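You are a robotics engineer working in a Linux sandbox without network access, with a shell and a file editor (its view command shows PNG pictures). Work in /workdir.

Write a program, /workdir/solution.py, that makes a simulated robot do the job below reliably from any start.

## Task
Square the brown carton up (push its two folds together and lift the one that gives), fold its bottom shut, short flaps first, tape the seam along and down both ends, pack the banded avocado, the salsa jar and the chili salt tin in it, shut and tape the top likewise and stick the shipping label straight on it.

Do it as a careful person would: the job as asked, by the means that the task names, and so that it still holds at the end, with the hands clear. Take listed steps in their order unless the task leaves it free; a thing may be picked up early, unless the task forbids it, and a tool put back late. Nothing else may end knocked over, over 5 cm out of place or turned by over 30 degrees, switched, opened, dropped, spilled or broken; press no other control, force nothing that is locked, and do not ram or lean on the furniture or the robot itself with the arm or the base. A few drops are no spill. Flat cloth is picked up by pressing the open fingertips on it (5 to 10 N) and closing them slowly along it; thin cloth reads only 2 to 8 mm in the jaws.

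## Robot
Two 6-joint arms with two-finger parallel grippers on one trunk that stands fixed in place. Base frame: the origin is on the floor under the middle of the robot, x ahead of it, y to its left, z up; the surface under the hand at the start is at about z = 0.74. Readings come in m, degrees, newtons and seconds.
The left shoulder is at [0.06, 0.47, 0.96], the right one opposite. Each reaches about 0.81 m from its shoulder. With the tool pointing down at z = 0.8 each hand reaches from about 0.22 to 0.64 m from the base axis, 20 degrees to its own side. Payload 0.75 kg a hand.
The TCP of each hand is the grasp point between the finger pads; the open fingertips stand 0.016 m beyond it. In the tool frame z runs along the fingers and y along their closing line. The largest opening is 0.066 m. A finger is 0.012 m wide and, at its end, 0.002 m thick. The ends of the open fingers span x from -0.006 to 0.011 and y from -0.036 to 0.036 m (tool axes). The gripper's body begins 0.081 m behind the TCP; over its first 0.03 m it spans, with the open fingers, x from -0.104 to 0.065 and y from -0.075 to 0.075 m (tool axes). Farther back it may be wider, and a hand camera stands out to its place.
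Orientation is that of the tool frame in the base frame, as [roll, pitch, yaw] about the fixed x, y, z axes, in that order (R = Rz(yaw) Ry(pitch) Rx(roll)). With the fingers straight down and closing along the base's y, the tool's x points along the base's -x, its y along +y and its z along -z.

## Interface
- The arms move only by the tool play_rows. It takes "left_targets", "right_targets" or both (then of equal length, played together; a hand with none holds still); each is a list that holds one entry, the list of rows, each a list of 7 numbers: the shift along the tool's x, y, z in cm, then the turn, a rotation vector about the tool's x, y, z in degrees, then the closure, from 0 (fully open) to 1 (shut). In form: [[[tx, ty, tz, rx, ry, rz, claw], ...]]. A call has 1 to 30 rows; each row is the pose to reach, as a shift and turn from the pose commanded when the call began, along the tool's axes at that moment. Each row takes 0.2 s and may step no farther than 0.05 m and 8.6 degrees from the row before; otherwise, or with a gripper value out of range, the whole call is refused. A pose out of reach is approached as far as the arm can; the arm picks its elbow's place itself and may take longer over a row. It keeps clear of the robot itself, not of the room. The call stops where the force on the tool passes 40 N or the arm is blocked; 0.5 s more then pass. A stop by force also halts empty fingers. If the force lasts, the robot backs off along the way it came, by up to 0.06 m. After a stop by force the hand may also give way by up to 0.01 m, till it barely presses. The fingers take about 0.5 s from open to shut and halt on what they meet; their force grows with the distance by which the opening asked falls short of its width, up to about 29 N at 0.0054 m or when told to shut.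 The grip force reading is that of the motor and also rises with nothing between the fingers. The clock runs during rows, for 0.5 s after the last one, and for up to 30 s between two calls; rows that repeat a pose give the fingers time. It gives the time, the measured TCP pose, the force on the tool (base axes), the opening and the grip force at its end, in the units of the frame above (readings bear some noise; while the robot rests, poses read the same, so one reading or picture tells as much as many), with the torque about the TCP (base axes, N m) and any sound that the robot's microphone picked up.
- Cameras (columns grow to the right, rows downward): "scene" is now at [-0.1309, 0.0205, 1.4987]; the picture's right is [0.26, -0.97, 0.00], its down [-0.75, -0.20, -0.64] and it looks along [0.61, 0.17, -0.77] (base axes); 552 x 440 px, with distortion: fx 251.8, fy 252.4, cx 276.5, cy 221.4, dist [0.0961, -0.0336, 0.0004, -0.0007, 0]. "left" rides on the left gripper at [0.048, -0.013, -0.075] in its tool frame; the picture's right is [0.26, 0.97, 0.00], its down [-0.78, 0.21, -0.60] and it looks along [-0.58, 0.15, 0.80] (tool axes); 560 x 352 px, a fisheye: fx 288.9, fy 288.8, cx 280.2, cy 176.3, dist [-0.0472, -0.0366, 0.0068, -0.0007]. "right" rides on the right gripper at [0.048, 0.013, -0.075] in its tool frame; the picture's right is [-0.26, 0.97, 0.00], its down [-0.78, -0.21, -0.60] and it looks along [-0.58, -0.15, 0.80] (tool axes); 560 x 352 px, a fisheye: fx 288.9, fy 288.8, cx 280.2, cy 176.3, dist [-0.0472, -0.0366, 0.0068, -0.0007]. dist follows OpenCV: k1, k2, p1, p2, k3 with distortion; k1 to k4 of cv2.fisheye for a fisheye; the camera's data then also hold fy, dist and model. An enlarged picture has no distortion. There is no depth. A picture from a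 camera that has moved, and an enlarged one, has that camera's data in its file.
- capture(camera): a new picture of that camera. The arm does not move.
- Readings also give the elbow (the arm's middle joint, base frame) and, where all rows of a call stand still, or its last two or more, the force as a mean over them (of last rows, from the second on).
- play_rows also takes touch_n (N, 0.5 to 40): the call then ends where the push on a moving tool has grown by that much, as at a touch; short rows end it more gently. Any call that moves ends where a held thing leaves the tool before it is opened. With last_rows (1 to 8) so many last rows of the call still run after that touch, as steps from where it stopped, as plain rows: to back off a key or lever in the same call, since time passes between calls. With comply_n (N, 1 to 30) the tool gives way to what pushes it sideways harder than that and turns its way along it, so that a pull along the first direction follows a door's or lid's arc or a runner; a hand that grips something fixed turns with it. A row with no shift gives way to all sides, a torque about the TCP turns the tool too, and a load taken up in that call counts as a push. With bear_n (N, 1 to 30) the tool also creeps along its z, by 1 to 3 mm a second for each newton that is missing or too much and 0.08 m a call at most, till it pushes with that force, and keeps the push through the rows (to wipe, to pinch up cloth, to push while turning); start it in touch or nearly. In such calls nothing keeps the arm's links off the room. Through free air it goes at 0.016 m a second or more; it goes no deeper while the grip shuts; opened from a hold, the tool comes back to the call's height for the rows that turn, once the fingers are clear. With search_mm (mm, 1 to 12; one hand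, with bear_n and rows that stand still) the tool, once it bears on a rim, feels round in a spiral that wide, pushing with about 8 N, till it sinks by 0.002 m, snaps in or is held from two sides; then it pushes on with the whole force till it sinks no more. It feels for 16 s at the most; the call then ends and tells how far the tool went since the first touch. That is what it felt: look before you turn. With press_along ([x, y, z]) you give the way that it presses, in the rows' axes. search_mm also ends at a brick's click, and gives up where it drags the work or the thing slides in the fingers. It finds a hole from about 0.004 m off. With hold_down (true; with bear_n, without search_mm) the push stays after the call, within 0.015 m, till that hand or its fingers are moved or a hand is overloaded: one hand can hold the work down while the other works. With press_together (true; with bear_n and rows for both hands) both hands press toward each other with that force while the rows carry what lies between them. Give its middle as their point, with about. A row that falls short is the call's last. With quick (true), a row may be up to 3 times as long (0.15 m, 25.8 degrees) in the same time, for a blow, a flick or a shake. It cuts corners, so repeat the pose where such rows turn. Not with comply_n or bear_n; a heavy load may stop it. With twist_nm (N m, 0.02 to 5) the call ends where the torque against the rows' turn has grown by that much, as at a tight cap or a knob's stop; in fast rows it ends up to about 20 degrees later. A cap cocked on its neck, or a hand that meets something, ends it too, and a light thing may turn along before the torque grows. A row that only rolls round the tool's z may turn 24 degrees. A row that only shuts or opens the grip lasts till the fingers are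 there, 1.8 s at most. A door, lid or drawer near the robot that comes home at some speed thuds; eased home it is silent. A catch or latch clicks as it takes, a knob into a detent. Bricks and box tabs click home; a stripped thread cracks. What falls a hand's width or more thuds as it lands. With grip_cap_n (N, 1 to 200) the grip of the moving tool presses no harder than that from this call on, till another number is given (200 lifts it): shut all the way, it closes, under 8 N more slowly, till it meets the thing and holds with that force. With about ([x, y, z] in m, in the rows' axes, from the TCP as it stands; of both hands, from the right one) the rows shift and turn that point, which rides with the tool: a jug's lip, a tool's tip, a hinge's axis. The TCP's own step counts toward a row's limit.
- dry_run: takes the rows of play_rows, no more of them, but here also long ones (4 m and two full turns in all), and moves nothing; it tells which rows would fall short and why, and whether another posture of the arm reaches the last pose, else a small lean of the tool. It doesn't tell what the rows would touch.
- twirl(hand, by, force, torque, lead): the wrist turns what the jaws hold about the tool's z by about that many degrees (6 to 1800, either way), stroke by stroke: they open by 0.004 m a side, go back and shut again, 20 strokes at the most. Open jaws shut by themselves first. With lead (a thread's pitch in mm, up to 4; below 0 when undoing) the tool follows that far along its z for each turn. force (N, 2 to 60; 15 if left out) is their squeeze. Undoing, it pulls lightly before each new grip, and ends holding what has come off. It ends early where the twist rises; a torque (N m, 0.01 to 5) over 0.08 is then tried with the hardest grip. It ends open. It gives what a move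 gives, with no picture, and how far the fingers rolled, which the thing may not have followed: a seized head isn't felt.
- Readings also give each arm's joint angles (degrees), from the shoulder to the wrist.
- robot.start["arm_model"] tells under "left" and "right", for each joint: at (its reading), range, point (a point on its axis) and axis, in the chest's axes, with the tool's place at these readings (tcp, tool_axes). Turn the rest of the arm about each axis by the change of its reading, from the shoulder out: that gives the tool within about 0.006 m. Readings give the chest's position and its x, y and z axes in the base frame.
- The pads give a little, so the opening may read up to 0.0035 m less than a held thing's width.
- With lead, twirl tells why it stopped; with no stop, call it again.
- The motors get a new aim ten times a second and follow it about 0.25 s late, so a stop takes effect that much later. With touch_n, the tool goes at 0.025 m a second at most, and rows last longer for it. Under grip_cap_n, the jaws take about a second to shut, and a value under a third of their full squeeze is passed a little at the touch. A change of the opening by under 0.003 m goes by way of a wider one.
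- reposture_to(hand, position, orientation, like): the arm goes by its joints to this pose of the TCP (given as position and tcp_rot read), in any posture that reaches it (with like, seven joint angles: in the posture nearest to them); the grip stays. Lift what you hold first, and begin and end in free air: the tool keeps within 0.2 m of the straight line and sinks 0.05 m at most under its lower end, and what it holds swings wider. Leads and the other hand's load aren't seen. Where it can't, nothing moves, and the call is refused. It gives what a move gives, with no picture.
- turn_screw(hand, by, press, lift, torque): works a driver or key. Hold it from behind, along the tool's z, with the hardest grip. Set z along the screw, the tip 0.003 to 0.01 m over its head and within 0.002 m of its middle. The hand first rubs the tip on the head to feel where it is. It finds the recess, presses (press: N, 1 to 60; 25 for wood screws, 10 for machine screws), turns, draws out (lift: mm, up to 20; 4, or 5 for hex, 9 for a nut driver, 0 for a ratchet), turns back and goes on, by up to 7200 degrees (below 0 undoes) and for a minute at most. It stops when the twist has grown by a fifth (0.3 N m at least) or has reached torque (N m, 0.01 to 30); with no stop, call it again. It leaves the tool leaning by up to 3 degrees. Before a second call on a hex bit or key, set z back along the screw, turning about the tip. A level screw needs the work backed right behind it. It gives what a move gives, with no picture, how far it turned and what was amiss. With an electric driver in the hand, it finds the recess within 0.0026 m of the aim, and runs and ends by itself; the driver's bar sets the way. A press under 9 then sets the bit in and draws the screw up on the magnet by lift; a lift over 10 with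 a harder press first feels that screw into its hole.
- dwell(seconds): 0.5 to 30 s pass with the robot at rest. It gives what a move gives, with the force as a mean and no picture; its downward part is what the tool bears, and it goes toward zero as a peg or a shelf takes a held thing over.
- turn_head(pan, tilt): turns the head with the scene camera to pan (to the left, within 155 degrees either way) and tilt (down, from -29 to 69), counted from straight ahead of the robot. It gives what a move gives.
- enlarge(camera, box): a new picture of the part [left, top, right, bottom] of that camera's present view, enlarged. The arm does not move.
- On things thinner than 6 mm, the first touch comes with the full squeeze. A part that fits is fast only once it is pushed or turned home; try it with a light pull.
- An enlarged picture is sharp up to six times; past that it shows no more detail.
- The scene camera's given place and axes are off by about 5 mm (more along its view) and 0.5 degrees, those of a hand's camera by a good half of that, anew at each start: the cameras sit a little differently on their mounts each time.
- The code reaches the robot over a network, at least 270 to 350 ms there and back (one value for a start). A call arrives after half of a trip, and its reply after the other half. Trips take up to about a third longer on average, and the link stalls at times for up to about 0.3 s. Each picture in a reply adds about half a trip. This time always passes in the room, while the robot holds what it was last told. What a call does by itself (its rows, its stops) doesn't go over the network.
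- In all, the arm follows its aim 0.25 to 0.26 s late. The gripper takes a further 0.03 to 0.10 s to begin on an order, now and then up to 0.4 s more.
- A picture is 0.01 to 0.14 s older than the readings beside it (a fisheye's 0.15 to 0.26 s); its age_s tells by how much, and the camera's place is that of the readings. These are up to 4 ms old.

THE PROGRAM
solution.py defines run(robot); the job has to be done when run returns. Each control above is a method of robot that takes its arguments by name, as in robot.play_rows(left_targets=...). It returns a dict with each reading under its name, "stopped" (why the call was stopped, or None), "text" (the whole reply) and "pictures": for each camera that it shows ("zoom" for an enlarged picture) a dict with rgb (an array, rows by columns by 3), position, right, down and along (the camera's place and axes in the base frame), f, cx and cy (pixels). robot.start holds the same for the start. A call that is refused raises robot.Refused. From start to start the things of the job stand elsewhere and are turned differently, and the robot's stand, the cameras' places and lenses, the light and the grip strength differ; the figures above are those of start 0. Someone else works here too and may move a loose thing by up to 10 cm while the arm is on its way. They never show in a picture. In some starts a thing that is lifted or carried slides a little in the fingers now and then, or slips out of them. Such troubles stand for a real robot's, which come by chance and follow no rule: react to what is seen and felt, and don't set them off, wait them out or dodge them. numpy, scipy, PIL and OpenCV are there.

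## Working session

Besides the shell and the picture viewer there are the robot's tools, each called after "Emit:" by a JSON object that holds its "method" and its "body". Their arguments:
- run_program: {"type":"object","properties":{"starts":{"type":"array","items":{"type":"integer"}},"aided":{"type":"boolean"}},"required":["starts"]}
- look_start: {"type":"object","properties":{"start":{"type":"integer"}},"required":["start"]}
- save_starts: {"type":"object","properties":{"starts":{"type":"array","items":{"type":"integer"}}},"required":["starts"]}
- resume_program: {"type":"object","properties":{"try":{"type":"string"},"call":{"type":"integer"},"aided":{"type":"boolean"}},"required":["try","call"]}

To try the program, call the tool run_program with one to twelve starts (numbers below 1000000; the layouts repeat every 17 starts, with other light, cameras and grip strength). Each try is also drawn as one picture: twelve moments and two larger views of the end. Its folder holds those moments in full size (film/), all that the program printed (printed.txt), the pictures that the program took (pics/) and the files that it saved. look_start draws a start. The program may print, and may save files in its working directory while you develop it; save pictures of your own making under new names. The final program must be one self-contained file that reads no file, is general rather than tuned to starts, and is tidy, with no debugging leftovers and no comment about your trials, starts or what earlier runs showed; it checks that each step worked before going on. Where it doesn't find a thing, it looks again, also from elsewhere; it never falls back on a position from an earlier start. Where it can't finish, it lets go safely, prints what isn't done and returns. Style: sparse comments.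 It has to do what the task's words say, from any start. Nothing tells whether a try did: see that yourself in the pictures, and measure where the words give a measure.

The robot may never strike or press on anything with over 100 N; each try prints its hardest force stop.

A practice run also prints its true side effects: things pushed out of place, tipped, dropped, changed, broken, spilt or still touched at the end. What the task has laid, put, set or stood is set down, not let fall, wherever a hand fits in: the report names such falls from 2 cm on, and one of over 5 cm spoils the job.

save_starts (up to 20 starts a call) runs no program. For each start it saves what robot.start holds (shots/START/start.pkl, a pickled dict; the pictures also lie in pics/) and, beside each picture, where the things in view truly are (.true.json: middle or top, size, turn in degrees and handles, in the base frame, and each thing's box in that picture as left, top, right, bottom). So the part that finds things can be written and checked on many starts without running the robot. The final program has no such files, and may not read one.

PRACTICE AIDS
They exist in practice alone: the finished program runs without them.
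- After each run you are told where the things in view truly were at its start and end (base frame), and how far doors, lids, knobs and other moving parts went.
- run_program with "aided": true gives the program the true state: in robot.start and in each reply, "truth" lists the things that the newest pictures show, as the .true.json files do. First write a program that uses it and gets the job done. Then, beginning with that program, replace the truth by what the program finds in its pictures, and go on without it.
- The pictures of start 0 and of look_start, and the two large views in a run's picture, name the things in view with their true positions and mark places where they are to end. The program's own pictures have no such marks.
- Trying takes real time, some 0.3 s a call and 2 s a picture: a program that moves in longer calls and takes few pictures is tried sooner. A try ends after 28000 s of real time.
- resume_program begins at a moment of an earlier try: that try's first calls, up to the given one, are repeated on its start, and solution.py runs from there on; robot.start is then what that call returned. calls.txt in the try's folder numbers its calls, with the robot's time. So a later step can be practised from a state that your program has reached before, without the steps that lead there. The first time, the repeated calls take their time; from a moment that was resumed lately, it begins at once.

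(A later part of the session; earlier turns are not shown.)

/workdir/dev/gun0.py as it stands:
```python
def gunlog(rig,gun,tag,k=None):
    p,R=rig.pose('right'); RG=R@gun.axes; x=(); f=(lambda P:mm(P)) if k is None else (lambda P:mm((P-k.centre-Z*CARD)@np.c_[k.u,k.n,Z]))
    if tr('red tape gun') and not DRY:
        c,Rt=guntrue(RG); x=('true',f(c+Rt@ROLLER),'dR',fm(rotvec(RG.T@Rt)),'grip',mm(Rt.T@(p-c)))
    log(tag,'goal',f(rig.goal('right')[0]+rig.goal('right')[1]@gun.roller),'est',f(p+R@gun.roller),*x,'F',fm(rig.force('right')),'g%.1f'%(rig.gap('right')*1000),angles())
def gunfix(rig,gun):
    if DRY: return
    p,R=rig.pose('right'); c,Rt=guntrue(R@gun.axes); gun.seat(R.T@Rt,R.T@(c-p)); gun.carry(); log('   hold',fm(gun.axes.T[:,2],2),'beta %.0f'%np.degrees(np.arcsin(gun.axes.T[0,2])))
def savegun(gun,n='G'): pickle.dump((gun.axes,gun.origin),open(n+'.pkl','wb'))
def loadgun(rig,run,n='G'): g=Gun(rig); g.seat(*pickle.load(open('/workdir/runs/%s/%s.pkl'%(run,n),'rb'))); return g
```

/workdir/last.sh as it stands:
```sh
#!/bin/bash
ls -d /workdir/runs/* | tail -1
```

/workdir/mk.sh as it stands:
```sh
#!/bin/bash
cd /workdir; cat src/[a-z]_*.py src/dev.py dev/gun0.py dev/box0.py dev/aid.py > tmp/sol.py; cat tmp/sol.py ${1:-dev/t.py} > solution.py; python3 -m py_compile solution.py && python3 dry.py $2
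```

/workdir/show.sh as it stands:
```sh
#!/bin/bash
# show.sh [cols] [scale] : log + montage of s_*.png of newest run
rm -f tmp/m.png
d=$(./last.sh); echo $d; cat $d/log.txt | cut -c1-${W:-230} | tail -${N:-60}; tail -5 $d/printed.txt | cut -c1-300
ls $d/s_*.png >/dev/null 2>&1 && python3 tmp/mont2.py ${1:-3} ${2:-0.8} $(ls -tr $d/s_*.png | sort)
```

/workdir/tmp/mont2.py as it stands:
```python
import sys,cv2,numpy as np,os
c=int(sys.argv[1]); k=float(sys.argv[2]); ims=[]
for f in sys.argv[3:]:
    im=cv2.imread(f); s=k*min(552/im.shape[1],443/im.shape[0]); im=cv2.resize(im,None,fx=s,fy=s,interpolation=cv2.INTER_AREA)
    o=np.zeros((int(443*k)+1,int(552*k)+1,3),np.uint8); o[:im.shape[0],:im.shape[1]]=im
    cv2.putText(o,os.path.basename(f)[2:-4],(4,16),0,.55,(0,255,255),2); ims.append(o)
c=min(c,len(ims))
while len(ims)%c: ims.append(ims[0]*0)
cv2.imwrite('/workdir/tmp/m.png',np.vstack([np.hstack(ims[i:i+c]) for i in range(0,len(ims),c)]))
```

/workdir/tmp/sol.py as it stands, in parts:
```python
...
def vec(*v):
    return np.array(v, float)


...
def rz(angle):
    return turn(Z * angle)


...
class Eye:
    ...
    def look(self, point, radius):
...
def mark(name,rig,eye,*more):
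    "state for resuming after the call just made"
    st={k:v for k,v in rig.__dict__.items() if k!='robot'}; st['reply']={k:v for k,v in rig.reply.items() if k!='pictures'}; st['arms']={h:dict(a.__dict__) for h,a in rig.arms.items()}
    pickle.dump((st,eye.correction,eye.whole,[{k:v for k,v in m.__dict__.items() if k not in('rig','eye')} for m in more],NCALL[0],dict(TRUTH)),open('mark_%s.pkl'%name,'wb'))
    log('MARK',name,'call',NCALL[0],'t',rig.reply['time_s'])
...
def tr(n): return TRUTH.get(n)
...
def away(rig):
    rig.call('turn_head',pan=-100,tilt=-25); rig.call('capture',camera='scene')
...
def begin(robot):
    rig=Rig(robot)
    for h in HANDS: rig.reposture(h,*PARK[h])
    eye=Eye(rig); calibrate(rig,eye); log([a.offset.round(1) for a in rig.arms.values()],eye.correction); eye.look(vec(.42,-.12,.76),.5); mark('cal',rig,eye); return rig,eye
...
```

Emit:
{"method": "resume_program", "body": {"try": "061_start0", "call": 311, "aided": true}}

```text
start 0: the program ran to its end; ended at 799 s after 30 calls; force stops 0; side effects: none; picture: runs/062_start0/film.png
truly, at the start (base frame, m): brown carton middle [0.363, -0.065, 0.742], turned -89.0 degrees; banded avocado middle [0.316, 0.183, 0.772], turned -86.0 degrees; brown carton inside top [0.318, -0.066, 0.813], turned -89.0 degrees; salsa jar middle [0.383, 0.24, 0.778], turned -86.0 degrees; chili salt tin middle [0.388, 0.15, 0.761], turned -86.0 degrees; shipping label middle [0.534, 0.18, 0.815], turned -113.0 degrees; brown carton left wall middle [0.362, -0.035, 0.748], turned to 2.0 degrees (shut 90.0, open 0.0); brown carton left bottom flap middle [0.279, -0.037, 0.748], turned to 0.0 degrees (shut 90.0, open 0.0); brown carton front bottom flap middle [0.276, -0.067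, 0.742], turned to 0.0 degrees (shut 90.0, open 0.0); brown carton left top flap middle [0.444, -0.033, 0.748], turned to 0.0 degrees (shut 90.0, open 0.0); brown carton front top flap middle [0.449, -0.063, 0.742], turned to 0.0 degrees (shut 90.0, open 0.0); brown carton back wall middle [0.366, -0.205, 0.751], turned to 178.0 degrees (shut 90.0, open 0.0); brown carton back bottom flap middle [0.279, -0.207, 0.751], turned to 0.0 degrees (shut 90.0, open 0.0); brown carton back top flap middle [0.452, -0.203, 0.751], turned to 0.0 degrees (shut 90.0, open 0.0); goods tray middle [0.352, 0.193, 0.746], turned -86.0 degrees; label feeder middle [0.558, 0.17, 0.777], turned -113.0 degrees
truly, at the end (base frame, m): brown carton middle [0.444, -0.108, 0.792], turned -29.0 degrees; banded avocado middle [0.316, 0.183, 0.772], turned -86.0 degrees; salsa jar middle [0.383, 0.24, 0.778], turned -86.0 degrees; chili salt tin middle [0.388, 0.15, 0.761], turned -86.0 degrees; shipping label middle [0.534, 0.18, 0.815], turned -113.0 degrees; brown carton right top flap middle [0.469, -0.205, 0.852], turned to 68.8 degrees (shut 90.0, open 0.0); brown carton left top flap middle [0.349, -0.138, 0.854], turned to 65.5 degrees (shut 90.0, open 0.0); brown carton front top flap middle [0.444, -0.107, 0.879], turned to -2.2 degrees (shut 90.0, open 0.0); brown carton left wall middle [0.32, -0.122, 0.792], turned to 89.4 degrees (shut 90.0, open 0.0); brown carton right wall middle [0.498, -0.221, 0.792], turned to 89.4 degrees (shut 90.0, open 0.0); brown carton back top flap middle [0.375, -0.234, 0.879], turned to 0.9 degrees (shut 90.0, open 0.0); brown carton right bottom flap middle [0.467, -0.204, 0.745], turned to 89.7 degrees (shut 90.0, open 0.0); brown carton left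 bottom flap middle [0.352, -0.139, 0.745], turned to 89.7 degrees (shut 90.0, open 0.0); brown carton back wall middle [0.375, -0.235, 0.792], turned to 90.6 degrees (shut 90.0, open 0.0); brown carton front bottom flap middle [0.426, -0.14, 0.742], turned to 90.0 degrees (shut 90.0, open 0.0); brown carton back bottom flap middle [0.392, -0.203, 0.742], turned to 90.0 degrees (shut 90.0, open 0.0)
truly, parts that move: brown carton left wall turns from 90 (shut) to 0 (open) degrees: 2 at the start, 2 to 89.5 on the way, 89.4 at the end; brown carton left bottom flap turns from 90 (shut) to 0 (open) degrees: 0 at the start, 0 to 90 on the way, 89.7 at the end; brown carton front bottom flap turns from 90 (shut) to 0 (open) degrees: 0 at the start, 0 to 90.2 on the way, 90 at the end; brown carton left top flap turns from 90 (shut) to 0 (open) degrees: 0 at the start, 0 to 109.8 on the way, 65.5 at the end; brown carton front top flap turns from 90 (shut) to 0 (open) degrees: 0 at the start, -16.5 to 2.1 on the way, -2.2 at the end; brown carton back wall turns from 90 (shut) to 0 (open) degrees: 178 at the start, 90.5 to 178 on the way, 90.6 at the end; brown carton back bottom flap turns from 90 (shut) to 0 (open) degrees: 0 at the start, 0 to 90.3 on the way, 90 at the end; brown carton back top flap turns from 90 (shut) to 0 (open) degrees: 0 at the start, -1 to 2.8 on the way, 0.9 at the end
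```

```bash
cd /workdir; W=185 ./show.sh 1 1
```

```text
/workdir/runs/062_start0
   carton (410,-171,843) yaw -29.0 skew 0.5 C(444,-108,792) y-29 t90 w=90 rt=9 kb=90 ft=-2
pre l(308,-114,889)e(1,0,0)F(3,-9,-4) r(515,-221,889)e(0,1,0)F(-13,-6,-1) C(444,-108,792) y-29 t90 rt=9 w=90 ft=-2 rb=90 lb=90 fb=90 kb=90
in l(350,-144,841)e(-3,-4,9)F(-3,8,5) r(471,-202,832)e(2,-5,-0)F(0,-0,6) C(444,-110,792) y-29 t90 rt=108 lt=97 w=90 ft=-2 rb=90 lb=90 fb=90 kb=90
out l(346,-133,876)e(3,2,-1)F(8,-14,-3) r(480,-203,878)e(1,-1,1)F(-11,-6,-2) C(445,-109,792) y-29 t90 lt=52 rt=58 w=90 ft=-2 lb=90 rb=90 fb=90 kb=90
in l(358,-139,838)e(5,0,6)F(-4,10,6) r(467,-196,830)e(-1,1,-2)F(2,2,5) C(444,-108,792) y-29 t90 rt=109 lt=101 w=90 ft=-2 rb=90 lb=90 fb=90 kb=90
out l(344,-133,877)e(0,1,0)F(6,-14,-3) r(479,-203,879)e(1,-1,2)F(-13,-6,-0) C(444,-108,792) y-29 t90 lt=64 rt=67 w=90 ft=-2 lb=90 rb=90 fb=90 kb=90
in l(355,-139,835)e(1,0,3)F(-4,11,4) r(467,-196,829)e(-2,1,-3)F(2,3,4) C(444,-108,792) y-29 t90 rt=110 lt=107 w=90 ft=-2 rb=90 lb=90 fb=90 kb=90
out l(345,-133,876)e(1,1,-1)F(6,-13,-3) r(479,-202,878)e(0,1,1)F(-12,-7,-2) C(444,-108,792) y-29 t90 lt=66 rt=67 w=89 ft=-2 lb=90 rb=90 fb=90 kb=90
in l(359,-137,837)e(5,2,5)F(-5,14,5) r(468,-195,829)e(-1,2,-2)F(-1,3,6) C(443,-108,792) y-29 t90 rt=109 lt=102 w=89 rb=90 lb=90 fb=90 kb=90
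out l(344,-134,876)e(1,0,-1)F(6,-14,-3) r(479,-202,878)e(0,0,1)F(-12,-6,-1) C(444,-108,792) y-29 t90 lt=66 rt=69 w=89 ft=-2 lb=90 rb=90 fb=90 kb=90
later l(343,-134,882)e(-0,0,5)F(2,-4,-1) r(480,-201,877)e(2,2,-0)F(-2,-2,0) C(444,-108,792) y-29 t90 rt=69 lt=66 ft=-2 w=89 rb=90 lb=90 fb=90 kb=90
```

```bash
cd /workdir
cat > dev/t.py <<'E'
def run(robot):
    rig,eye,=begin(robot); D={}
    def keep(n,p,r):
        v=eye.look(vec(*p),r); D[n]=v.data
    keep('L',(.45,.17,.76),.3); keep('M',(.45,-.17,.76),.3); keep('R',(.45,-.48,.76),.3)
    g=lambda n:vec(*tr(n)['centre'])
    keep('tray',g('goods tray')+Z*.02,.13); keep('label',g('shipping label'),.09)
    if tr('red tape gun'): keep('gun',g('red tape gun'),.16)
    C=tr('brown carton'); keep('flat',g('brown carton')+rz(C['yaw'])[:,0]*.07,.19)
    pickle.dump((D,dict(TRUTH),eye.correction,eye.whole),open('D.pkl','wb')); mark('seen',rig,eye); away(rig)
E
./mk.sh 2>&1 | tail -2
```

```text
                                                  ^^^^^^^^^^^
AttributeError: 'Robot' object has no attribute 'start'
```

Emit:
{"method": "run_program", "body": {"starts": [17,18,19,20,21,22,23,24,25], "aided": true}}

```text
start 17: the program ran to its end; ended at 66 s after 50 calls; force stops 0; side effects: none; picture: runs/063_start17/film.png
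truly, at the start (base frame, m): brown carton middle [0.363, -0.065, 0.742], turned -89.0 degrees; banded avocado middle [0.316, 0.183, 0.772], turned -86.0 degrees; brown carton inside top [0.318, -0.066, 0.813], turned -89.0 degrees; salsa jar middle [0.383, 0.24, 0.778], turned -86.0 degrees; chili salt tin middle [0.388, 0.15, 0.761], turned -86.0 degrees; shipping label middle [0.534, 0.18, 0.815], turned -113.0 degrees; brown carton left wall middle [0.362, -0.035, 0.748], turned to 2.0 degrees (shut 90.0, open 0.0); brown carton left bottom flap middle [0.279, -0.037, 0.748], turned to 0.0 degrees (shut 90.0, open 0.0); brown carton front bottom flap middle [0.276, -0.067, 0.742], turned to 0.0 degrees (shut 90.0, open 0.0); brown carton back wall middle [0.366, -0.205, 0.751], turned to 178.0 degrees (shut 90.0, open 0.0); brown carton left top flap middle [0.444, -0.033, 0.748], turned to 0.0 degrees (shut 90.0, open 0.0); brown carton front top flap middle [0.449, -0.063, 0.742], turned to 0.0 degrees (shut 90.0, open 0.0); brown carton back bottom flap middle [0.279, -0.207, 0.751], turned to 0.0 degrees (shut 90.0, open 0.0); brown carton back top flap middle [0.452, -0.203, 0.751], turned to 0.0 degrees (shut 90.0, open 0.0); goods tray middle [0.352, 0.193, 0.746], turned -86.0 degrees; label feeder middle [0.558, 0.17, 0.777], turned -113.0 degrees
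truly, at the end (base frame, m): brown carton middle [0.363, -0.065, 0.742], turned -89.0 degrees; banded avocado middle [0.316, 0.183, 0.772], turned -86.0 degrees; brown carton inside top [0.318, -0.066, 0.813], turned -89.0 degrees; salsa jar middle [0.383, 0.24, 0.778], turned -86.0 degrees; chili salt tin middle [0.388, 0.15, 0.761], turned -86.0 degrees; shipping label middle [0.534, 0.18, 0.815], turned -113.0 degrees; red tape gun middle [0.467, -0.441, 0.769], turned -10.0 degrees; brown carton right bottom flap middle [0.284, -0.237, 0.744], turned to -0.0 degrees (shut 90.0, open 0.0); brown carton back bottom flap middle [0.279, -0.207, 0.751], turned to 0.0 degrees (shut 90.0, open 0.0); brown carton right wall middle [0.367, -0.236, 0.744], turned to 2.0 degrees (shut 90.0, open 0.0); goods tray middle [0.352, 0.193, 0.746], turned -86.0 degrees; brown carton back wall middle [0.366, -0.205, 0.751], turned to 178.0 degrees (shut 90.0, open 0.0)
truly, parts that move: brown carton left wall turns from 90 (shut) to 0 (open) degrees: 2 at the start, 2 to 2 on the way, 2 at the end; brown carton left bottom flap turns from 90 (shut) to 0 (open) degrees: 0 at the start, 0 to 0 on the way, 0 at the end; brown carton front bottom flap turns from 90 (shut) to 0 (open) degrees: 0 at the start, 0 to 0 on the way, 0 at the end; brown carton back wall turns from 90 (shut) to 0 (open) degrees: 178 at the start, 178 to 178 on the way, 178 at the end; brown carton left top flap turns from 90 (shut) to 0 (open) degrees: 0 at the start, 0 to 0 on the way, 0 at the end; brown carton front top flap turns from 90 (shut) to 0 (open) degrees: 0 at the start, 0 to 0 on the way, 0 at the end; brown carton back bottom flap turns from 90 (shut) to 0 (open) degrees: 0 at the start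, 0 to 0 on the way, 0 at the end; brown carton back top flap turns from 90 (shut) to 0 (open) degrees: 0 at the start, 0 to 0 on the way, 0 at the end

start 18: the program ran to its end; ended at 63 s after 50 calls; force stops 0; side effects: none; picture: runs/063_start18/film.png
truly, at the start (base frame, m): brown carton middle [0.374, -0.206, 0.742], turned -81.0 degrees; banded avocado middle [0.37, 0.031, 0.772], turned -87.0 degrees; brown carton inside top [0.33, -0.213, 0.813], turned -81.0 degrees; salsa jar middle [0.437, 0.086, 0.778], turned -87.0 degrees; chili salt tin middle [0.441, -0.004, 0.761], turned -87.0 degrees; shipping label middle [0.581, 0.02, 0.815], turned -106.0 degrees; brown carton back wall middle [0.397, -0.344, 0.751], turned to 178.0 degrees (shut 90.0, open 0.0); brown carton back bottom flap middle [0.311, -0.358, 0.751], turned to 0.0 degrees (shut 90.0, open 0.0); brown carton back top flap middle [0.482, -0.33, 0.751], turned to 0.0 degrees (shut 90.0, open 0.0); goods tray middle [0.405, 0.04, 0.746], turned -87.0 degrees; red tape gun middle [0.432, -0.532, 0.769], turned 11.0 degrees; brown carton front bottom flap middle [0.289, -0.219, 0.742], turned to 0.0 degrees (shut 90.0, open 0.0); brown carton left wall middle [0.369, -0.176, 0.748], turned to 2.0 degrees (shut 90.0, open 0.0); brown carton front top flap middle [0.46, -0.192, 0.742], turned to 0.0 degrees (shut 90.0, open 0.0); brown carton left bottom flap middle [0.288, -0.189, 0.748], turned to 0.0 degrees (shut 90.0, open 0.0); brown carton left top flap middle [0.451, -0.163, 0.748], turned to 0.0 degrees (shut 90.0, open 0.0)
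truly, at the end (base frame, m): brown carton middle [0.374, -0.206, 0.742], turned -81.0 degrees; banded avocado middle [0.37, 0.031, 0.772], turned -87.0 degrees; brown carton inside top [0.33, -0.213, 0.813], turned -81.0 degrees; salsa jar middle [0.437, 0.086, 0.778], turned -87.0 degrees; chili salt tin middle [0.441, -0.004, 0.761], turned -87.0 degrees; shipping label middle [0.581, 0.02, 0.815], turned -106.0 degrees; brown carton back bottom flap middle [0.311, -0.358, 0.751], turned to 0.0 degrees (shut 90.0, open 0.0); red tape gun middle [0.432, -0.532, 0.769], turned 11.0 degrees; brown carton back wall middle [0.397, -0.344, 0.751], turned to 178.0 degrees (shut 90.0, open 0.0); brown carton front bottom flap middle [0.289, -0.219, 0.742], turned to 0.0 degrees (shut 90.0, open 0.0); brown carton back top flap middle [0.482, -0.33, 0.751], turned to 0.0 degrees (shut 90.0, open 0.0); linen caddy middle [0.537, 0.52, 0.764], turned -90.0 degrees; brown carton left bottom flap middle [0.288, -0.189, 0.748], turned to 0.0 degrees (shut 90.0, open 0.0); caddy knob middle [0.395, 0.737, 0.761], turned -90.0 degrees; brown carton left wall middle [0.369, -0.176, 0.748], turned to 2.0 degrees (shut 90.0, open 0.0)
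truly, parts that move: brown carton back wall turns from 90 (shut) to 0 (open) degrees: 178 at the start, 178 to 178 on the way, 178 at the end; brown carton back bottom flap turns from 90 (shut) to 0 (open) degrees: 0 at the start, 0 to 0 on the way, 0 at the end; brown carton back top flap turns from 90 (shut) to 0 (open) degrees: 0 at the start, 0 to 0 on the way, 0 at the end; brown carton front bottom flap turns from 90 (shut) to 0 (open) degrees: 0 at the start, 0 to 0 on the way, 0 at the end; brown carton left wall turns from 90 (shut) to 0 (open) degrees: 2 at the start, 2 to 2 on the way, 2 at the end; brown carton front top flap turns from 90 (shut) to 0 (open) degrees: 0 at the start, 0 to 0 on the way, 0 at the end; brown carton left bottom flap turns from 90 (shut) to 0 (open) degrees: 0 at the start, 0 to 0 on the way, 0 at the end; brown carton left top flap turns from 90 (shut) to 0 (open) degrees: 0 at the start, 0 to 0 on the way, 0 at the end

start 19: the program ran to its end; ended at 63 s after 50 calls; force stops 0; side effects: none; picture: runs/063_start19/film.png
truly, at the start (base frame, m): brown carton middle [0.379, -0.045, 0.742], turned -72.0 degrees; banded avocado middle [0.366, 0.208, 0.772], turned -95.0 degrees; brown carton inside top [0.337, -0.059, 0.813], turned -72.0 degrees; salsa jar middle [0.441, 0.253, 0.778], turned -95.0 degrees; chili salt tin middle [0.433, 0.164, 0.761], turned -95.0 degrees; shipping label middle [0.558, 0.145, 0.815], turned -108.0 degrees; goods tray middle [0.403, 0.212, 0.746], turned -95.0 degrees; brown carton left bottom flap middle [0.291, -0.042, 0.748], turned to 0.0 degrees (shut 90.0, open 0.0); brown carton front bottom flap middle [0.297, -0.071, 0.742], turned to 0.0 degrees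 (shut 90.0, open 0.0); brown carton left wall middle [0.37, -0.016, 0.748], turned to 2.0 degrees (shut 90.0, open 0.0); label feeder middle [0.583, 0.137, 0.777], turned -108.0 degrees; brown carton back bottom flap middle [0.339, -0.205, 0.751], turned to 0.0 degrees (shut 90.0, open 0.0); brown carton back wall middle [0.422, -0.178, 0.751], turned to 178.0 degrees (shut 90.0, open 0.0); brown carton left top flap middle [0.449, 0.009, 0.748], turned to 0.0 degrees (shut 90.0, open 0.0); brown carton front top flap middle [0.461, -0.019, 0.742], turned to 0.0 degrees (shut 90.0, open 0.0); brown carton back top flap middle [0.504, -0.152, 0.751], turned to 0.0 degrees (shut 90.0, open 0.0)
truly, at the end (base frame, m): brown carton middle [0.379, -0.045, 0.742], turned -72.0 degrees; banded avocado middle [0.366, 0.208, 0.772], turned -95.0 degrees; brown carton inside top [0.337, -0.059, 0.813], turned -72.0 degrees; salsa jar middle [0.441, 0.253, 0.778], turned -95.0 degrees; chili salt tin middle [0.433, 0.164, 0.761], turned -95.0 degrees; shipping label middle [0.558, 0.145, 0.815], turned -108.0 degrees; red tape gun middle [0.472, -0.421, 0.769], turned 12.0 degrees; brown carton back bottom flap middle [0.339, -0.205, 0.751], turned to 0.0 degrees (shut 90.0, open 0.0); goods tray middle [0.403, 0.212, 0.746], turned -95.0 degrees
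truly, parts that move: brown carton left bottom flap turns from 90 (shut) to 0 (open) degrees: 0 at the start, 0 to 0 on the way, 0 at the end; brown carton front bottom flap turns from 90 (shut) to 0 (open) degrees: 0 at the start, 0 to 0 on the way, 0 at the end; brown carton left wall turns from 90 (shut) to 0 (open) degrees: 2 at the start, 2 to 2 on the way, 2 at the end; brown carton back bottom flap turns from 90 (shut) to 0 (open) degrees: 0 at the start, 0 to 0 on the way, 0 at the end; brown carton back wall turns from 90 (shut) to 0 (open) degrees: 178 at the start, 178 to 178 on the way, 178 at the end; brown carton left top flap turns from 90 (shut) to 0 (open) degrees: 0 at the start, 0 to 0 on the way, 0 at the end; brown carton front top flap turns from 90 (shut) to 0 (open) degrees: 0 at the start, 0 to 0 on the way, 0 at the end; brown carton back top flap turns from 90 (shut) to 0 (open) degrees: 0 at the start, 0 to 0 on the way, 0 at the end

start 20: the program ran to its end; ended at 65 s after 50 calls; force stops 0; side effects: none; picture: runs/063_start20/film.png
truly, at the start (base frame, m): brown carton middle [0.421, -0.008, 0.742], turned -86.0 degrees; banded avocado middle [0.43, 0.184, 0.772], turned -7.0 degrees; brown carton inside top [0.376, -0.012, 0.813], turned -86.0 degrees; salsa jar middle [0.386, 0.259, 0.778], turned -7.0 degrees; chili salt tin middle [0.475, 0.249, 0.761], turned -7.0 degrees; shipping label middle [0.614, 0.235, 0.815], turned -94.0 degrees; goods tray middle [0.427, 0.22, 0.746], turned -7.0 degrees; label feeder middle [0.64, 0.233, 0.777], turned -94.0 degrees; brown carton left bottom flap middle [0.336, 0.016, 0.748], turned to 0.0 degrees (shut 90.0, open 0.0); brown carton front bottom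 flap middle [0.335, -0.015, 0.742], turned to 0.0 degrees (shut 90.0, open 0.0); brown carton back bottom flap middle [0.345, -0.154, 0.751], turned to 0.0 degrees (shut 90.0, open 0.0); brown carton left wall middle [0.419, 0.022, 0.748], turned to 2.0 degrees (shut 90.0, open 0.0); brown carton back wall middle [0.431, -0.148, 0.751], turned to 178.0 degrees (shut 90.0, open 0.0); brown carton left top flap middle [0.501, 0.028, 0.748], turned to 0.0 degrees (shut 90.0, open 0.0); brown carton front top flap middle [0.507, -0.002, 0.742], turned to 0.0 degrees (shut 90.0, open 0.0); brown carton back top flap middle [0.517, -0.141, 0.751], turned to 0.0 degrees (shut 90.0, open 0.0)
truly, at the end (base frame, m): brown carton middle [0.421, -0.008, 0.742], turned -86.0 degrees; banded avocado middle [0.43, 0.184, 0.772], turned -7.0 degrees; brown carton inside top [0.376, -0.012, 0.813], turned -86.0 degrees; salsa jar middle [0.386, 0.259, 0.778], turned -7.0 degrees; chili salt tin middle [0.475, 0.249, 0.761], turned -7.0 degrees; shipping label middle [0.614, 0.235, 0.815], turned -94.0 degrees; red tape gun middle [0.491, -0.37, 0.769], turned 11.0 degrees; goods tray middle [0.427, 0.22, 0.746], turned -7.0 degrees; brown carton right bottom flap middle [0.351, -0.184, 0.744], turned to -0.0 degrees (shut 90.0, open 0.0); brown carton back bottom flap middle [0.345, -0.154, 0.751], turned to 0.0 degrees (shut 90.0, open 0.0)
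truly, parts that move: brown carton left bottom flap turns from 90 (shut) to 0 (open) degrees: 0 at the start, 0 to 0 on the way, 0 at the end; brown carton front bottom flap turns from 90 (shut) to 0 (open) degrees: 0 at the start, 0 to 0 on the way, 0 at the end; brown carton back bottom flap turns from 90 (shut) to 0 (open) degrees: 0 at the start, 0 to 0 on the way, 0 at the end; brown carton left wall turns from 90 (shut) to 0 (open) degrees: 2 at the start, 2 to 2 on the way, 2 at the end; brown carton back wall turns from 90 (shut) to 0 (open) degrees: 178 at the start, 178 to 178 on the way, 178 at the end; brown carton left top flap turns from 90 (shut) to 0 (open) degrees: 0 at the start, 0 to 0 on the way, 0 at the end; brown carton front top flap turns from 90 (shut) to 0 (open) degrees: 0 at the start, 0 to 0 on the way, 0 at the end; brown carton back top flap turns from 90 (shut) to 0 (open) degrees: 0 at the start, 0 to 0 on the way, 0 at the end

start 21: the program ran to its end; ended at 67 s after 50 calls; force stops 0; side effects: none; picture: runs/063_start21/film.png
truly, at the start (base frame, m): brown carton middle [0.421, -0.201, 0.742], turned -65.0 degrees; banded avocado middle [0.355, 0.155, 0.772], turned -94.0 degrees; brown carton inside top [0.38, -0.22, 0.813], turned -65.0 degrees; salsa jar middle [0.429, 0.202, 0.778], turned -94.0 degrees; chili salt tin middle [0.423, 0.112, 0.761], turned -94.0 degrees; shipping label middle [0.551, 0.036, 0.815], turned -82.0 degrees; goods tray middle [0.392, 0.16, 0.746], turned -94.0 degrees; brown carton left bottom flap middle [0.333, -0.209, 0.748], turned to 0.0 degrees (shut 90.0, open 0.0); brown carton front bottom flap middle [0.343, -0.238, 0.742], turned to 0.0 degrees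 (shut 90.0, open 0.0); label feeder middle [0.576, 0.039, 0.777], turned -82.0 degrees; brown carton left wall middle [0.408, -0.174, 0.748], turned to 2.0 degrees (shut 90.0, open 0.0); brown carton back bottom flap middle [0.401, -0.365, 0.751], turned to 0.0 degrees (shut 90.0, open 0.0); brown carton back wall middle [0.48, -0.328, 0.751], turned to 178.0 degrees (shut 90.0, open 0.0); brown carton left top flap middle [0.483, -0.14, 0.748], turned to 0.0 degrees (shut 90.0, open 0.0); brown carton front top flap middle [0.499, -0.165, 0.742], turned to 0.0 degrees (shut 90.0, open 0.0); brown carton back top flap middle [0.558, -0.292, 0.751], turned to 0.0 degrees (shut 90.0, open 0.0)
truly, at the end (base frame, m): brown carton middle [0.421, -0.201, 0.742], turned -65.0 degrees; banded avocado middle [0.355, 0.155, 0.772], turned -94.0 degrees; brown carton inside top [0.38, -0.22, 0.813], turned -65.0 degrees; salsa jar middle [0.429, 0.202, 0.778], turned -94.0 degrees; chili salt tin middle [0.423, 0.112, 0.761], turned -94.0 degrees; shipping label middle [0.551, 0.036, 0.815], turned -82.0 degrees; brown carton back bottom flap middle [0.401, -0.365, 0.751], turned to 0.0 degrees (shut 90.0, open 0.0); red tape gun middle [0.436, -0.556, 0.769], turned 8.0 degrees; brown carton front bottom flap middle [0.343, -0.238, 0.742], turned to 0.0 degrees (shut 90.0, open 0.0); brown carton back wall middle [0.48, -0.328, 0.751], turned to 178.0 degrees (shut 90.0, open 0.0); brown carton left bottom flap middle [0.333, -0.209, 0.748], turned to 0.0 degrees (shut 90.0, open 0.0); linen caddy middle [0.537, 0.52, 0.764], turned -90.0 degrees; caddy knob middle [0.395, 0.737, 0.761], turned -90.0 degrees; goods tray middle [0.392, 0.16, 0.746], turned -94.0 degrees
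truly, parts that move: brown carton left bottom flap turns from 90 (shut) to 0 (open) degrees: 0 at the start, 0 to 0 on the way, 0 at the end; brown carton front bottom flap turns from 90 (shut) to 0 (open) degrees: 0 at the start, 0 to 0 on the way, 0 at the end; brown carton left wall turns from 90 (shut) to 0 (open) degrees: 2 at the start, 2 to 2 on the way, 2 at the end; brown carton back bottom flap turns from 90 (shut) to 0 (open) degrees: 0 at the start, 0 to 0 on the way, 0 at the end; brown carton back wall turns from 90 (shut) to 0 (open) degrees: 178 at the start, 178 to 178 on the way, 178 at the end; brown carton left top flap turns from 90 (shut) to 0 (open) degrees: 0 at the start, 0 to 0 on the way, 0 at the end; brown carton front top flap turns from 90 (shut) to 0 (open) degrees: 0 at the start, 0 to 0 on the way, 0 at the end; brown carton back top flap turns from 90 (shut) to 0 (open) degrees: 0 at the start, 0 to 0 on the way, 0 at the end

start 22: the program crashed; ended at 65 s after 47 calls; force stops 0; side effects: none; picture: runs/063_start22/film.png
truly, at the start (base frame, m): banded avocado middle [0.369, 0.06, 0.772], turned -103.0 degrees; brown carton inside top [0.45, -0.194, 0.813], turned -104.0 degrees; salsa jar middle [0.449, 0.095, 0.778], turned -103.0 degrees; chili salt tin middle [0.429, 0.008, 0.761], turned -103.0 degrees; shipping label middle [0.584, 0.075, 0.815], turned -103.0 degrees; goods tray middle [0.406, 0.059, 0.746], turned -103.0 degrees; brown carton back bottom flap middle [0.377, -0.32, 0.751], turned to 0.0 degrees (shut 90.0, open 0.0); brown carton front bottom flap middle [0.41, -0.184, 0.742], turned to 0.0 degrees (shut 90.0, open 0.0); brown carton left bottom flap middle [0.42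, -0.155, 0.748], turned to 0.0 degrees (shut 90.0, open 0.0); brown carton back wall middle [0.46, -0.34, 0.751], turned to 178.0 degrees (shut 90.0, open 0.0); brown carton left wall middle [0.501, -0.175, 0.748], turned to 2.0 degrees (shut 90.0, open 0.0); label feeder middle [0.609, 0.069, 0.777], turned -103.0 degrees; brown carton back top flap middle [0.544, -0.36, 0.751], turned to 0.0 degrees (shut 90.0, open 0.0); brown carton left top flap middle [0.581, -0.194, 0.748], turned to 0.0 degrees (shut 90.0, open 0.0); brown carton front top flap middle [0.577, -0.224, 0.742], turned to 0.0 degrees (shut 90.0, open 0.0)
truly, at the end (base frame, m): banded avocado middle [0.369, 0.06, 0.772], turned -103.0 degrees; brown carton inside top [0.45, -0.194, 0.813], turned -104.0 degrees; salsa jar middle [0.449, 0.095, 0.778], turned -103.0 degrees; chili salt tin middle [0.429, 0.008, 0.761], turned -103.0 degrees; shipping label middle [0.584, 0.075, 0.815], turned -103.0 degrees; brown carton back bottom flap middle [0.377, -0.32, 0.751], turned to 0.0 degrees (shut 90.0, open 0.0); brown carton back wall middle [0.46, -0.34, 0.751], turned to 178.0 degrees (shut 90.0, open 0.0); red tape gun middle [0.497, -0.593, 0.769], turned 16.0 degrees; brown carton back top flap middle [0.544, -0.36, 0.751], turned to 0.0 degrees (shut 90.0, open 0.0); caddy knob middle [0.445, 0.737, 0.761], turned -90.0 degrees
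truly, parts that move: brown carton back bottom flap turns from 90 (shut) to 0 (open) degrees: 0 at the start, 0 to 0 on the way, 0 at the end; brown carton front bottom flap turns from 90 (shut) to 0 (open) degrees: 0 at the start, 0 to 0 on the way, 0 at the end; brown carton left bottom flap turns from 90 (shut) to 0 (open) degrees: 0 at the start, 0 to 0 on the way, 0 at the end; brown carton back wall turns from 90 (shut) to 0 (open) degrees: 178 at the start, 178 to 178 on the way, 178 at the end; brown carton left wall turns from 90 (shut) to 0 (open) degrees: 2 at the start, 2 to 2 on the way, 2 at the end; brown carton back top flap turns from 90 (shut) to 0 (open) degrees: 0 at the start, 0 to 0 on the way, 0 at the end; brown carton left top flap turns from 90 (shut) to 0 (open) degrees: 0 at the start, 0 to 0 on the way, 0 at the end; brown carton front top flap turns from 90 (shut) to 0 (open) degrees: 0 at the start, 0 to 0 on the way, 0 at the end
Traceback (most recent call last):
  File "solution.py", line 967, in run
    C=tr('brown carton'); keep('flat',g('brown carton')+rz(C['yaw'])[:,0]*.07,.19)
                                      ~^^^^^^^^^^^^^^^^
  File "solution.py", line 964, in <lambda>
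    g=lambda n:vec(*tr(n)['centre'])
                    ~~~~~^^^^^^^^^^
TypeError: 'NoneType' object is not subscriptable

start 23: the program crashed; ended at 60 s after 47 calls; force stops 0; side effects: none; picture: runs/063_start23/film.png
truly, at the start (base frame, m): banded avocado middle [0.333, 0.13, 0.772], turned -97.0 degrees; brown carton inside top [0.347, -0.099, 0.813], turned -107.0 degrees; salsa jar middle [0.408, 0.174, 0.778], turned -97.0 degrees; chili salt tin middle [0.398, 0.085, 0.761], turned -97.0 degrees; shipping label middle [0.537, 0.163, 0.815], turned -115.0 degrees; brown carton back bottom flap middle [0.266, -0.22, 0.751], turned to 0.0 degrees (shut 90.0, open 0.0); goods tray middle [0.369, 0.133, 0.746], turned -97.0 degrees; brown carton back wall middle [0.348, -0.246, 0.751], turned to 178.0 degrees (shut 90.0, open 0.0); brown carton front bottom flap middle [0.307, -0.086, 0.742], turned to 0.0 degrees (shut 90.0, open 0.0); brown carton left bottom flap middle [0.32, -0.059, 0.748], turned to 0.0 degrees (shut 90.0, open 0.0); brown carton left wall middle [0.399, -0.083, 0.748], turned to 2.0 degrees (shut 90.0, open 0.0); brown carton back top flap middle [0.43, -0.271, 0.751], turned to 0.0 degrees (shut 90.0, open 0.0); brown carton left top flap middle [0.477, -0.108, 0.748], turned to 0.0 degrees (shut 90.0, open 0.0); brown carton front top flap middle [0.472, -0.138, 0.742], turned to 0.0 degrees (shut 90.0, open 0.0); label feeder middle [0.56, 0.152, 0.777], turned -115.0 degrees
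truly, at the end (base frame, m): banded avocado middle [0.333, 0.13, 0.772], turned -97.0 degrees; brown carton inside top [0.347, -0.099, 0.813], turned -107.0 degrees; salsa jar middle [0.408, 0.174, 0.778], turned -97.0 degrees; chili salt tin middle [0.398, 0.085, 0.761], turned -97.0 degrees; shipping label middle [0.537, 0.163, 0.815], turned -115.0 degrees; red tape gun middle [0.447, -0.459, 0.769], turned 16.0 degrees; brown carton right wall middle [0.339, -0.275, 0.744], turned to 2.0 degrees (shut 90.0, open 0.0); brown carton right bottom flap middle [0.26, -0.25, 0.744], turned to -0.0 degrees (shut 90.0, open 0.0); brown carton back wall middle [0.348, -0.246, 0.751], turned to 178.0 degrees (shut 90.0, open 0.0); brown carton back bottom flap middle [0.266, -0.22, 0.751], turned to 0.0 degrees (shut 90.0, open 0.0); brown carton back top flap middle [0.43, -0.271, 0.751], turned to 0.0 degrees (shut 90.0, open 0.0); linen caddy middle [0.537, 0.62, 0.764], turned -90.0 degrees
truly, parts that move: brown carton back bottom flap turns from 90 (shut) to 0 (open) degrees: 0 at the start, 0 to 0 on the way, 0 at the end; brown carton back wall turns from 90 (shut) to 0 (open) degrees: 178 at the start, 178 to 178 on the way, 178 at the end; brown carton front bottom flap turns from 90 (shut) to 0 (open) degrees: 0 at the start, 0 to 0 on the way, 0 at the end; brown carton left bottom flap turns from 90 (shut) to 0 (open) degrees: 0 at the start, 0 to 0 on the way, 0 at the end; brown carton left wall turns from 90 (shut) to 0 (open) degrees: 2 at the start, 2 to 2 on the way, 2 at the end; brown carton back top flap turns from 90 (shut) to 0 (open) degrees: 0 at the start, 0 to 0 on the way, 0 at the end; brown carton left top flap turns from 90 (shut) to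 0 (open) degrees: 0 at the start, 0 to 0 on the way, 0 at the end; brown carton front top flap turns from 90 (shut) to 0 (open) degrees: 0 at the start, 0 to 0 on the way, 0 at the end
Traceback (most recent call last):
  File "solution.py", line 967, in run
    C=tr('brown carton'); keep('flat',g('brown carton')+rz(C['yaw'])[:,0]*.07,.19)
                                      ~^^^^^^^^^^^^^^^^
  File "solution.py", line 964, in <lambda>
    g=lambda n:vec(*tr(n)['centre'])
                    ~~~~~^^^^^^^^^^
TypeError: 'NoneType' object is not subscriptable

start 24: the program crashed; ended at 58 s after 47 calls; force stops 0; side effects: none; picture: runs/063_start24/film.png
truly, at the start (base frame, m): banded avocado middle [0.385, 0.098, 0.772], turned 105.0 degrees; brown carton inside top [0.443, -0.178, 0.813], turned -89.0 degrees; salsa jar middle [0.331, 0.03, 0.778], turned 105.0 degrees; chili salt tin middle [0.308, 0.117, 0.761], turned 105.0 degrees; shipping label middle [0.552, 0.011, 0.815], turned -75.0 degrees; goods tray middle [0.352, 0.082, 0.746], turned 105.0 degrees; brown carton left bottom flap middle [0.405, -0.148, 0.748], turned to 0.0 degrees (shut 90.0, open 0.0); brown carton front bottom flap middle [0.401, -0.178, 0.742], turned to 0.0 degrees (shut 90.0, open 0.0); brown carton left wall middle [0.487, -0.147, 0.748], turned to 2.0 degrees (shut 90.0, open 0.0); brown carton back bottom flap middle [0.403, -0.318, 0.751], turned to 0.0 degrees (shut 90.0, open 0.0); label feeder middle [0.577, 0.018, 0.777], turned -75.0 degrees; brown carton back wall middle [0.489, -0.317, 0.751], turned to 178.0 degrees (shut 90.0, open 0.0); brown carton left top flap middle [0.57, -0.146, 0.748], turned to 0.0 degrees (shut 90.0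, open 0.0); brown carton front top flap middle [0.574, -0.176, 0.742], turned to 0.0 degrees (shut 90.0, open 0.0)
truly, at the end (base frame, m): banded avocado middle [0.385, 0.098, 0.772], turned 105.0 degrees; brown carton inside top [0.443, -0.178, 0.813], turned -89.0 degrees; salsa jar middle [0.331, 0.03, 0.778], turned 105.0 degrees; chili salt tin middle [0.308, 0.117, 0.761], turned 105.0 degrees; shipping label middle [0.552, 0.011, 0.815], turned -75.0 degrees; red tape gun middle [0.427, -0.574, 0.769], turned 16.0 degrees; brown carton back bottom flap middle [0.403, -0.318, 0.751], turned to 0.0 degrees (shut 90.0, open 0.0); linen caddy middle [0.537, 0.52, 0.764], turned -90.0 degrees; brown carton back wall middle [0.489, -0.317, 0.751], turned to 178.0 degrees (shut 90.0, open 0.0); caddy knob middle [0.395, 0.737, 0.761], turned -90.0 degrees
truly, parts that move: brown carton left bottom flap turns from 90 (shut) to 0 (open) degrees: 0 at the start, 0 to 0 on the way, 0 at the end; brown carton front bottom flap turns from 90 (shut) to 0 (open) degrees: 0 at the start, 0 to 0 on the way, 0 at the end; brown carton left wall turns from 90 (shut) to 0 (open) degrees: 2 at the start, 2 to 2 on the way, 2 at the end; brown carton back bottom flap turns from 90 (shut) to 0 (open) degrees: 0 at the start, 0 to 0 on the way, 0 at the end; brown carton back wall turns from 90 (shut) to 0 (open) degrees: 178 at the start, 178 to 178 on the way, 178 at the end; brown carton left top flap turns from 90 (shut) to 0 (open) degrees: 0 at the start, 0 to 0 on the way, 0 at the end; brown carton front top flap turns from 90 (shut) to 0 (open) degrees: 0 at the start, 0 to 0 on the way, 0 at the end; brown carton back top flap turns from 90 (shut) to 0 (open)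 degrees: 0 at the start, 0 to 0 on the way, 0 at the end
Traceback (most recent call last):
  File "solution.py", line 967, in run
    C=tr('brown carton'); keep('flat',g('brown carton')+rz(C['yaw'])[:,0]*.07,.19)
                                      ~^^^^^^^^^^^^^^^^
  File "solution.py", line 964, in <lambda>
    g=lambda n:vec(*tr(n)['centre'])
                    ~~~~~^^^^^^^^^^
TypeError: 'NoneType' object is not subscriptable

start 25: the program crashed; ended at 61 s after 47 calls; force stops 0; side effects: none; picture: runs/063_start25/film.png
truly, at the start (base frame, m): banded avocado middle [0.367, 0.048, 0.772], turned -15.0 degrees; brown carton inside top [0.397, -0.145, 0.813], turned -91.0 degrees; salsa jar middle [0.335, 0.129, 0.778], turned -15.0 degrees; chili salt tin middle [0.422, 0.105, 0.761], turned -15.0 degrees; shipping label middle [0.56, 0.082, 0.815], turned -93.0 degrees; brown carton back bottom flap middle [0.354, -0.284, 0.751], turned to 0.0 degrees (shut 90.0, open 0.0); brown carton front bottom flap middle [0.355, -0.144, 0.742], turned to 0.0 degrees (shut 90.0, open 0.0); brown carton left bottom flap middle [0.359, -0.114, 0.748], turned to 0.0 degrees (shut 90.0, open 0.0); brown carton back wall middle [0.44, -0.285, 0.751], turned to 178.0 degrees (shut 90.0, open 0.0); brown carton left wall middle [0.442, -0.115, 0.748], turned to 2.0 degrees (shut 90.0, open 0.0); brown carton back top flap middle [0.526, -0.286, 0.751], turned to 0.0 degrees (shut 90.0, open 0.0); brown carton left top flap middle [0.524, -0.116, 0.748], turned to 0.0 degrees (shut 90.0, open 0.0); brown carton front top flap middle [0.528, -0.146, 0.742], turned to 0.0 degrees (shut 90.0, open 0.0); goods tray middle [0.37, 0.084, 0.746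], turned -15.0 degrees; red tape gun middle [0.465, -0.489, 0.769], turned 8.0 degrees; label feeder middle [0.586, 0.08, 0.777], turned -93.0 degrees
truly, at the end (base frame, m): banded avocado middle [0.367, 0.048, 0.772], turned -15.0 degrees; brown carton inside top [0.397, -0.145, 0.813], turned -91.0 degrees; salsa jar middle [0.335, 0.129, 0.778], turned -15.0 degrees; chili salt tin middle [0.422, 0.105, 0.761], turned -15.0 degrees; shipping label middle [0.56, 0.082, 0.815], turned -93.0 degrees; brown carton right bottom flap middle [0.357, -0.314, 0.744], turned to -0.0 degrees (shut 90.0, open 0.0); red tape gun middle [0.465, -0.489, 0.769], turned 8.0 degrees; brown carton back bottom flap middle [0.354, -0.284, 0.751], turned to 0.0 degrees (shut 90.0, open 0.0); brown carton back wall middle [0.44, -0.285, 0.751], turned to 178.0 degrees (shut 90.0, open 0.0); linen caddy middle [0.537, 0.57, 0.764], turned -90.0 degrees; brown carton back top flap middle [0.526, -0.286, 0.751], turned to 0.0 degrees (shut 90.0, open 0.0)
truly, parts that move: brown carton back bottom flap turns from 90 (shut) to 0 (open) degrees: 0 at the start, 0 to 0 on the way, 0 at the end; brown carton front bottom flap turns from 90 (shut) to 0 (open) degrees: 0 at the start, 0 to 0 on the way, 0 at the end; brown carton left bottom flap turns from 90 (shut) to 0 (open) degrees: 0 at the start, 0 to 0 on the way, 0 at the end; brown carton back wall turns from 90 (shut) to 0 (open) degrees: 178 at the start, 178 to 178 on the way, 178 at the end; brown carton left wall turns from 90 (shut) to 0 (open) degrees: 2 at the start, 2 to 2 on the way, 2 at the end; brown carton back top flap turns from 90 (shut) to 0 (open) degrees: 0 at the start, 0 to 0 on the way, 0 at the end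; brown carton left top flap turns from 90 (shut) to 0 (open) degrees: 0 at the start, 0 to 0 on the way, 0 at the end; brown carton front top flap turns from 90 (shut) to 0 (open) degrees: 0 at the start, 0 to 0 on the way, 0 at the end
Traceback (most recent call last):
  File "solution.py", line 967, in run
    C=tr('brown carton'); keep('flat',g('brown carton')+rz(C['yaw'])[:,0]*.07,.19)
                                      ~^^^^^^^^^^^^^^^^
  File "solution.py", line 964, in <lambda>
    g=lambda n:vec(*tr(n)['centre'])
                    ~~~~~^^^^^^^^^^
TypeError: 'NoneType' object is not subscriptable
```

```bash
cd /workdir; ls runs/063_start22 runs/063_start22/pics | tail -28; ls runs/063_start17/pics | grep png | tail -9; cat tmp/mont2.py; python3 tmp/mont2.py 3 0.9 $(for s in 17 18 19 20 21 22 23 24 25; do ls runs/063_start$s/pics/*zoom.png | sed -n 21p; done)
```

```text
030_zoom.json
030_zoom.png
033_zoom.json
033_zoom.png
036_zoom.json
036_zoom.png
038_zoom.json
038_zoom.png
041_zoom.json
041_zoom.png
043_zoom.json
043_zoom.png
046_zoom.json
046_zoom.png
051_zoom.json
051_zoom.png
052_zoom.json
052_zoom.png
053_zoom.json
053_zoom.png
054_zoom.json
054_zoom.png
055_zoom.json
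055_zoom.png
056_zoom.json
056_zoom.png
057_zoom.json
057_zoom.png
050_zoom.png
051_zoom.png
052_zoom.png
053_zoom.png
054_zoom.png
055_zoom.png
056_zoom.png
057_zoom.png
060_scene.png
import sys,cv2,numpy as np,os
c=int(sys.argv[1]); k=float(sys.argv[2]); ims=[]
for f in sys.argv[3:]:
    im=cv2.imread(f); s=k*min(552/im.shape[1],443/im.shape[0]); im=cv2.resize(im,None,fx=s,fy=s,interpolation=cv2.INTER_AREA)
    o=np.zeros((int(443*k)+1,int(552*k)+1,3),np.uint8); o[:im.shape[0],:im.shape[1]]=im
    cv2.putText(o,os.path.basename(f)[2:-4],(4,16),0,.55,(0,255,255),2); ims.append(o)
c=min(c,len(ims))
while len(ims)%c: ims.append(ims[0]*0)
cv2.imwrite('/workdir/tmp/m.png',np.vstack([np.hstack(ims[i:i+c]) for i in range(0,len(ims),c)]))
```

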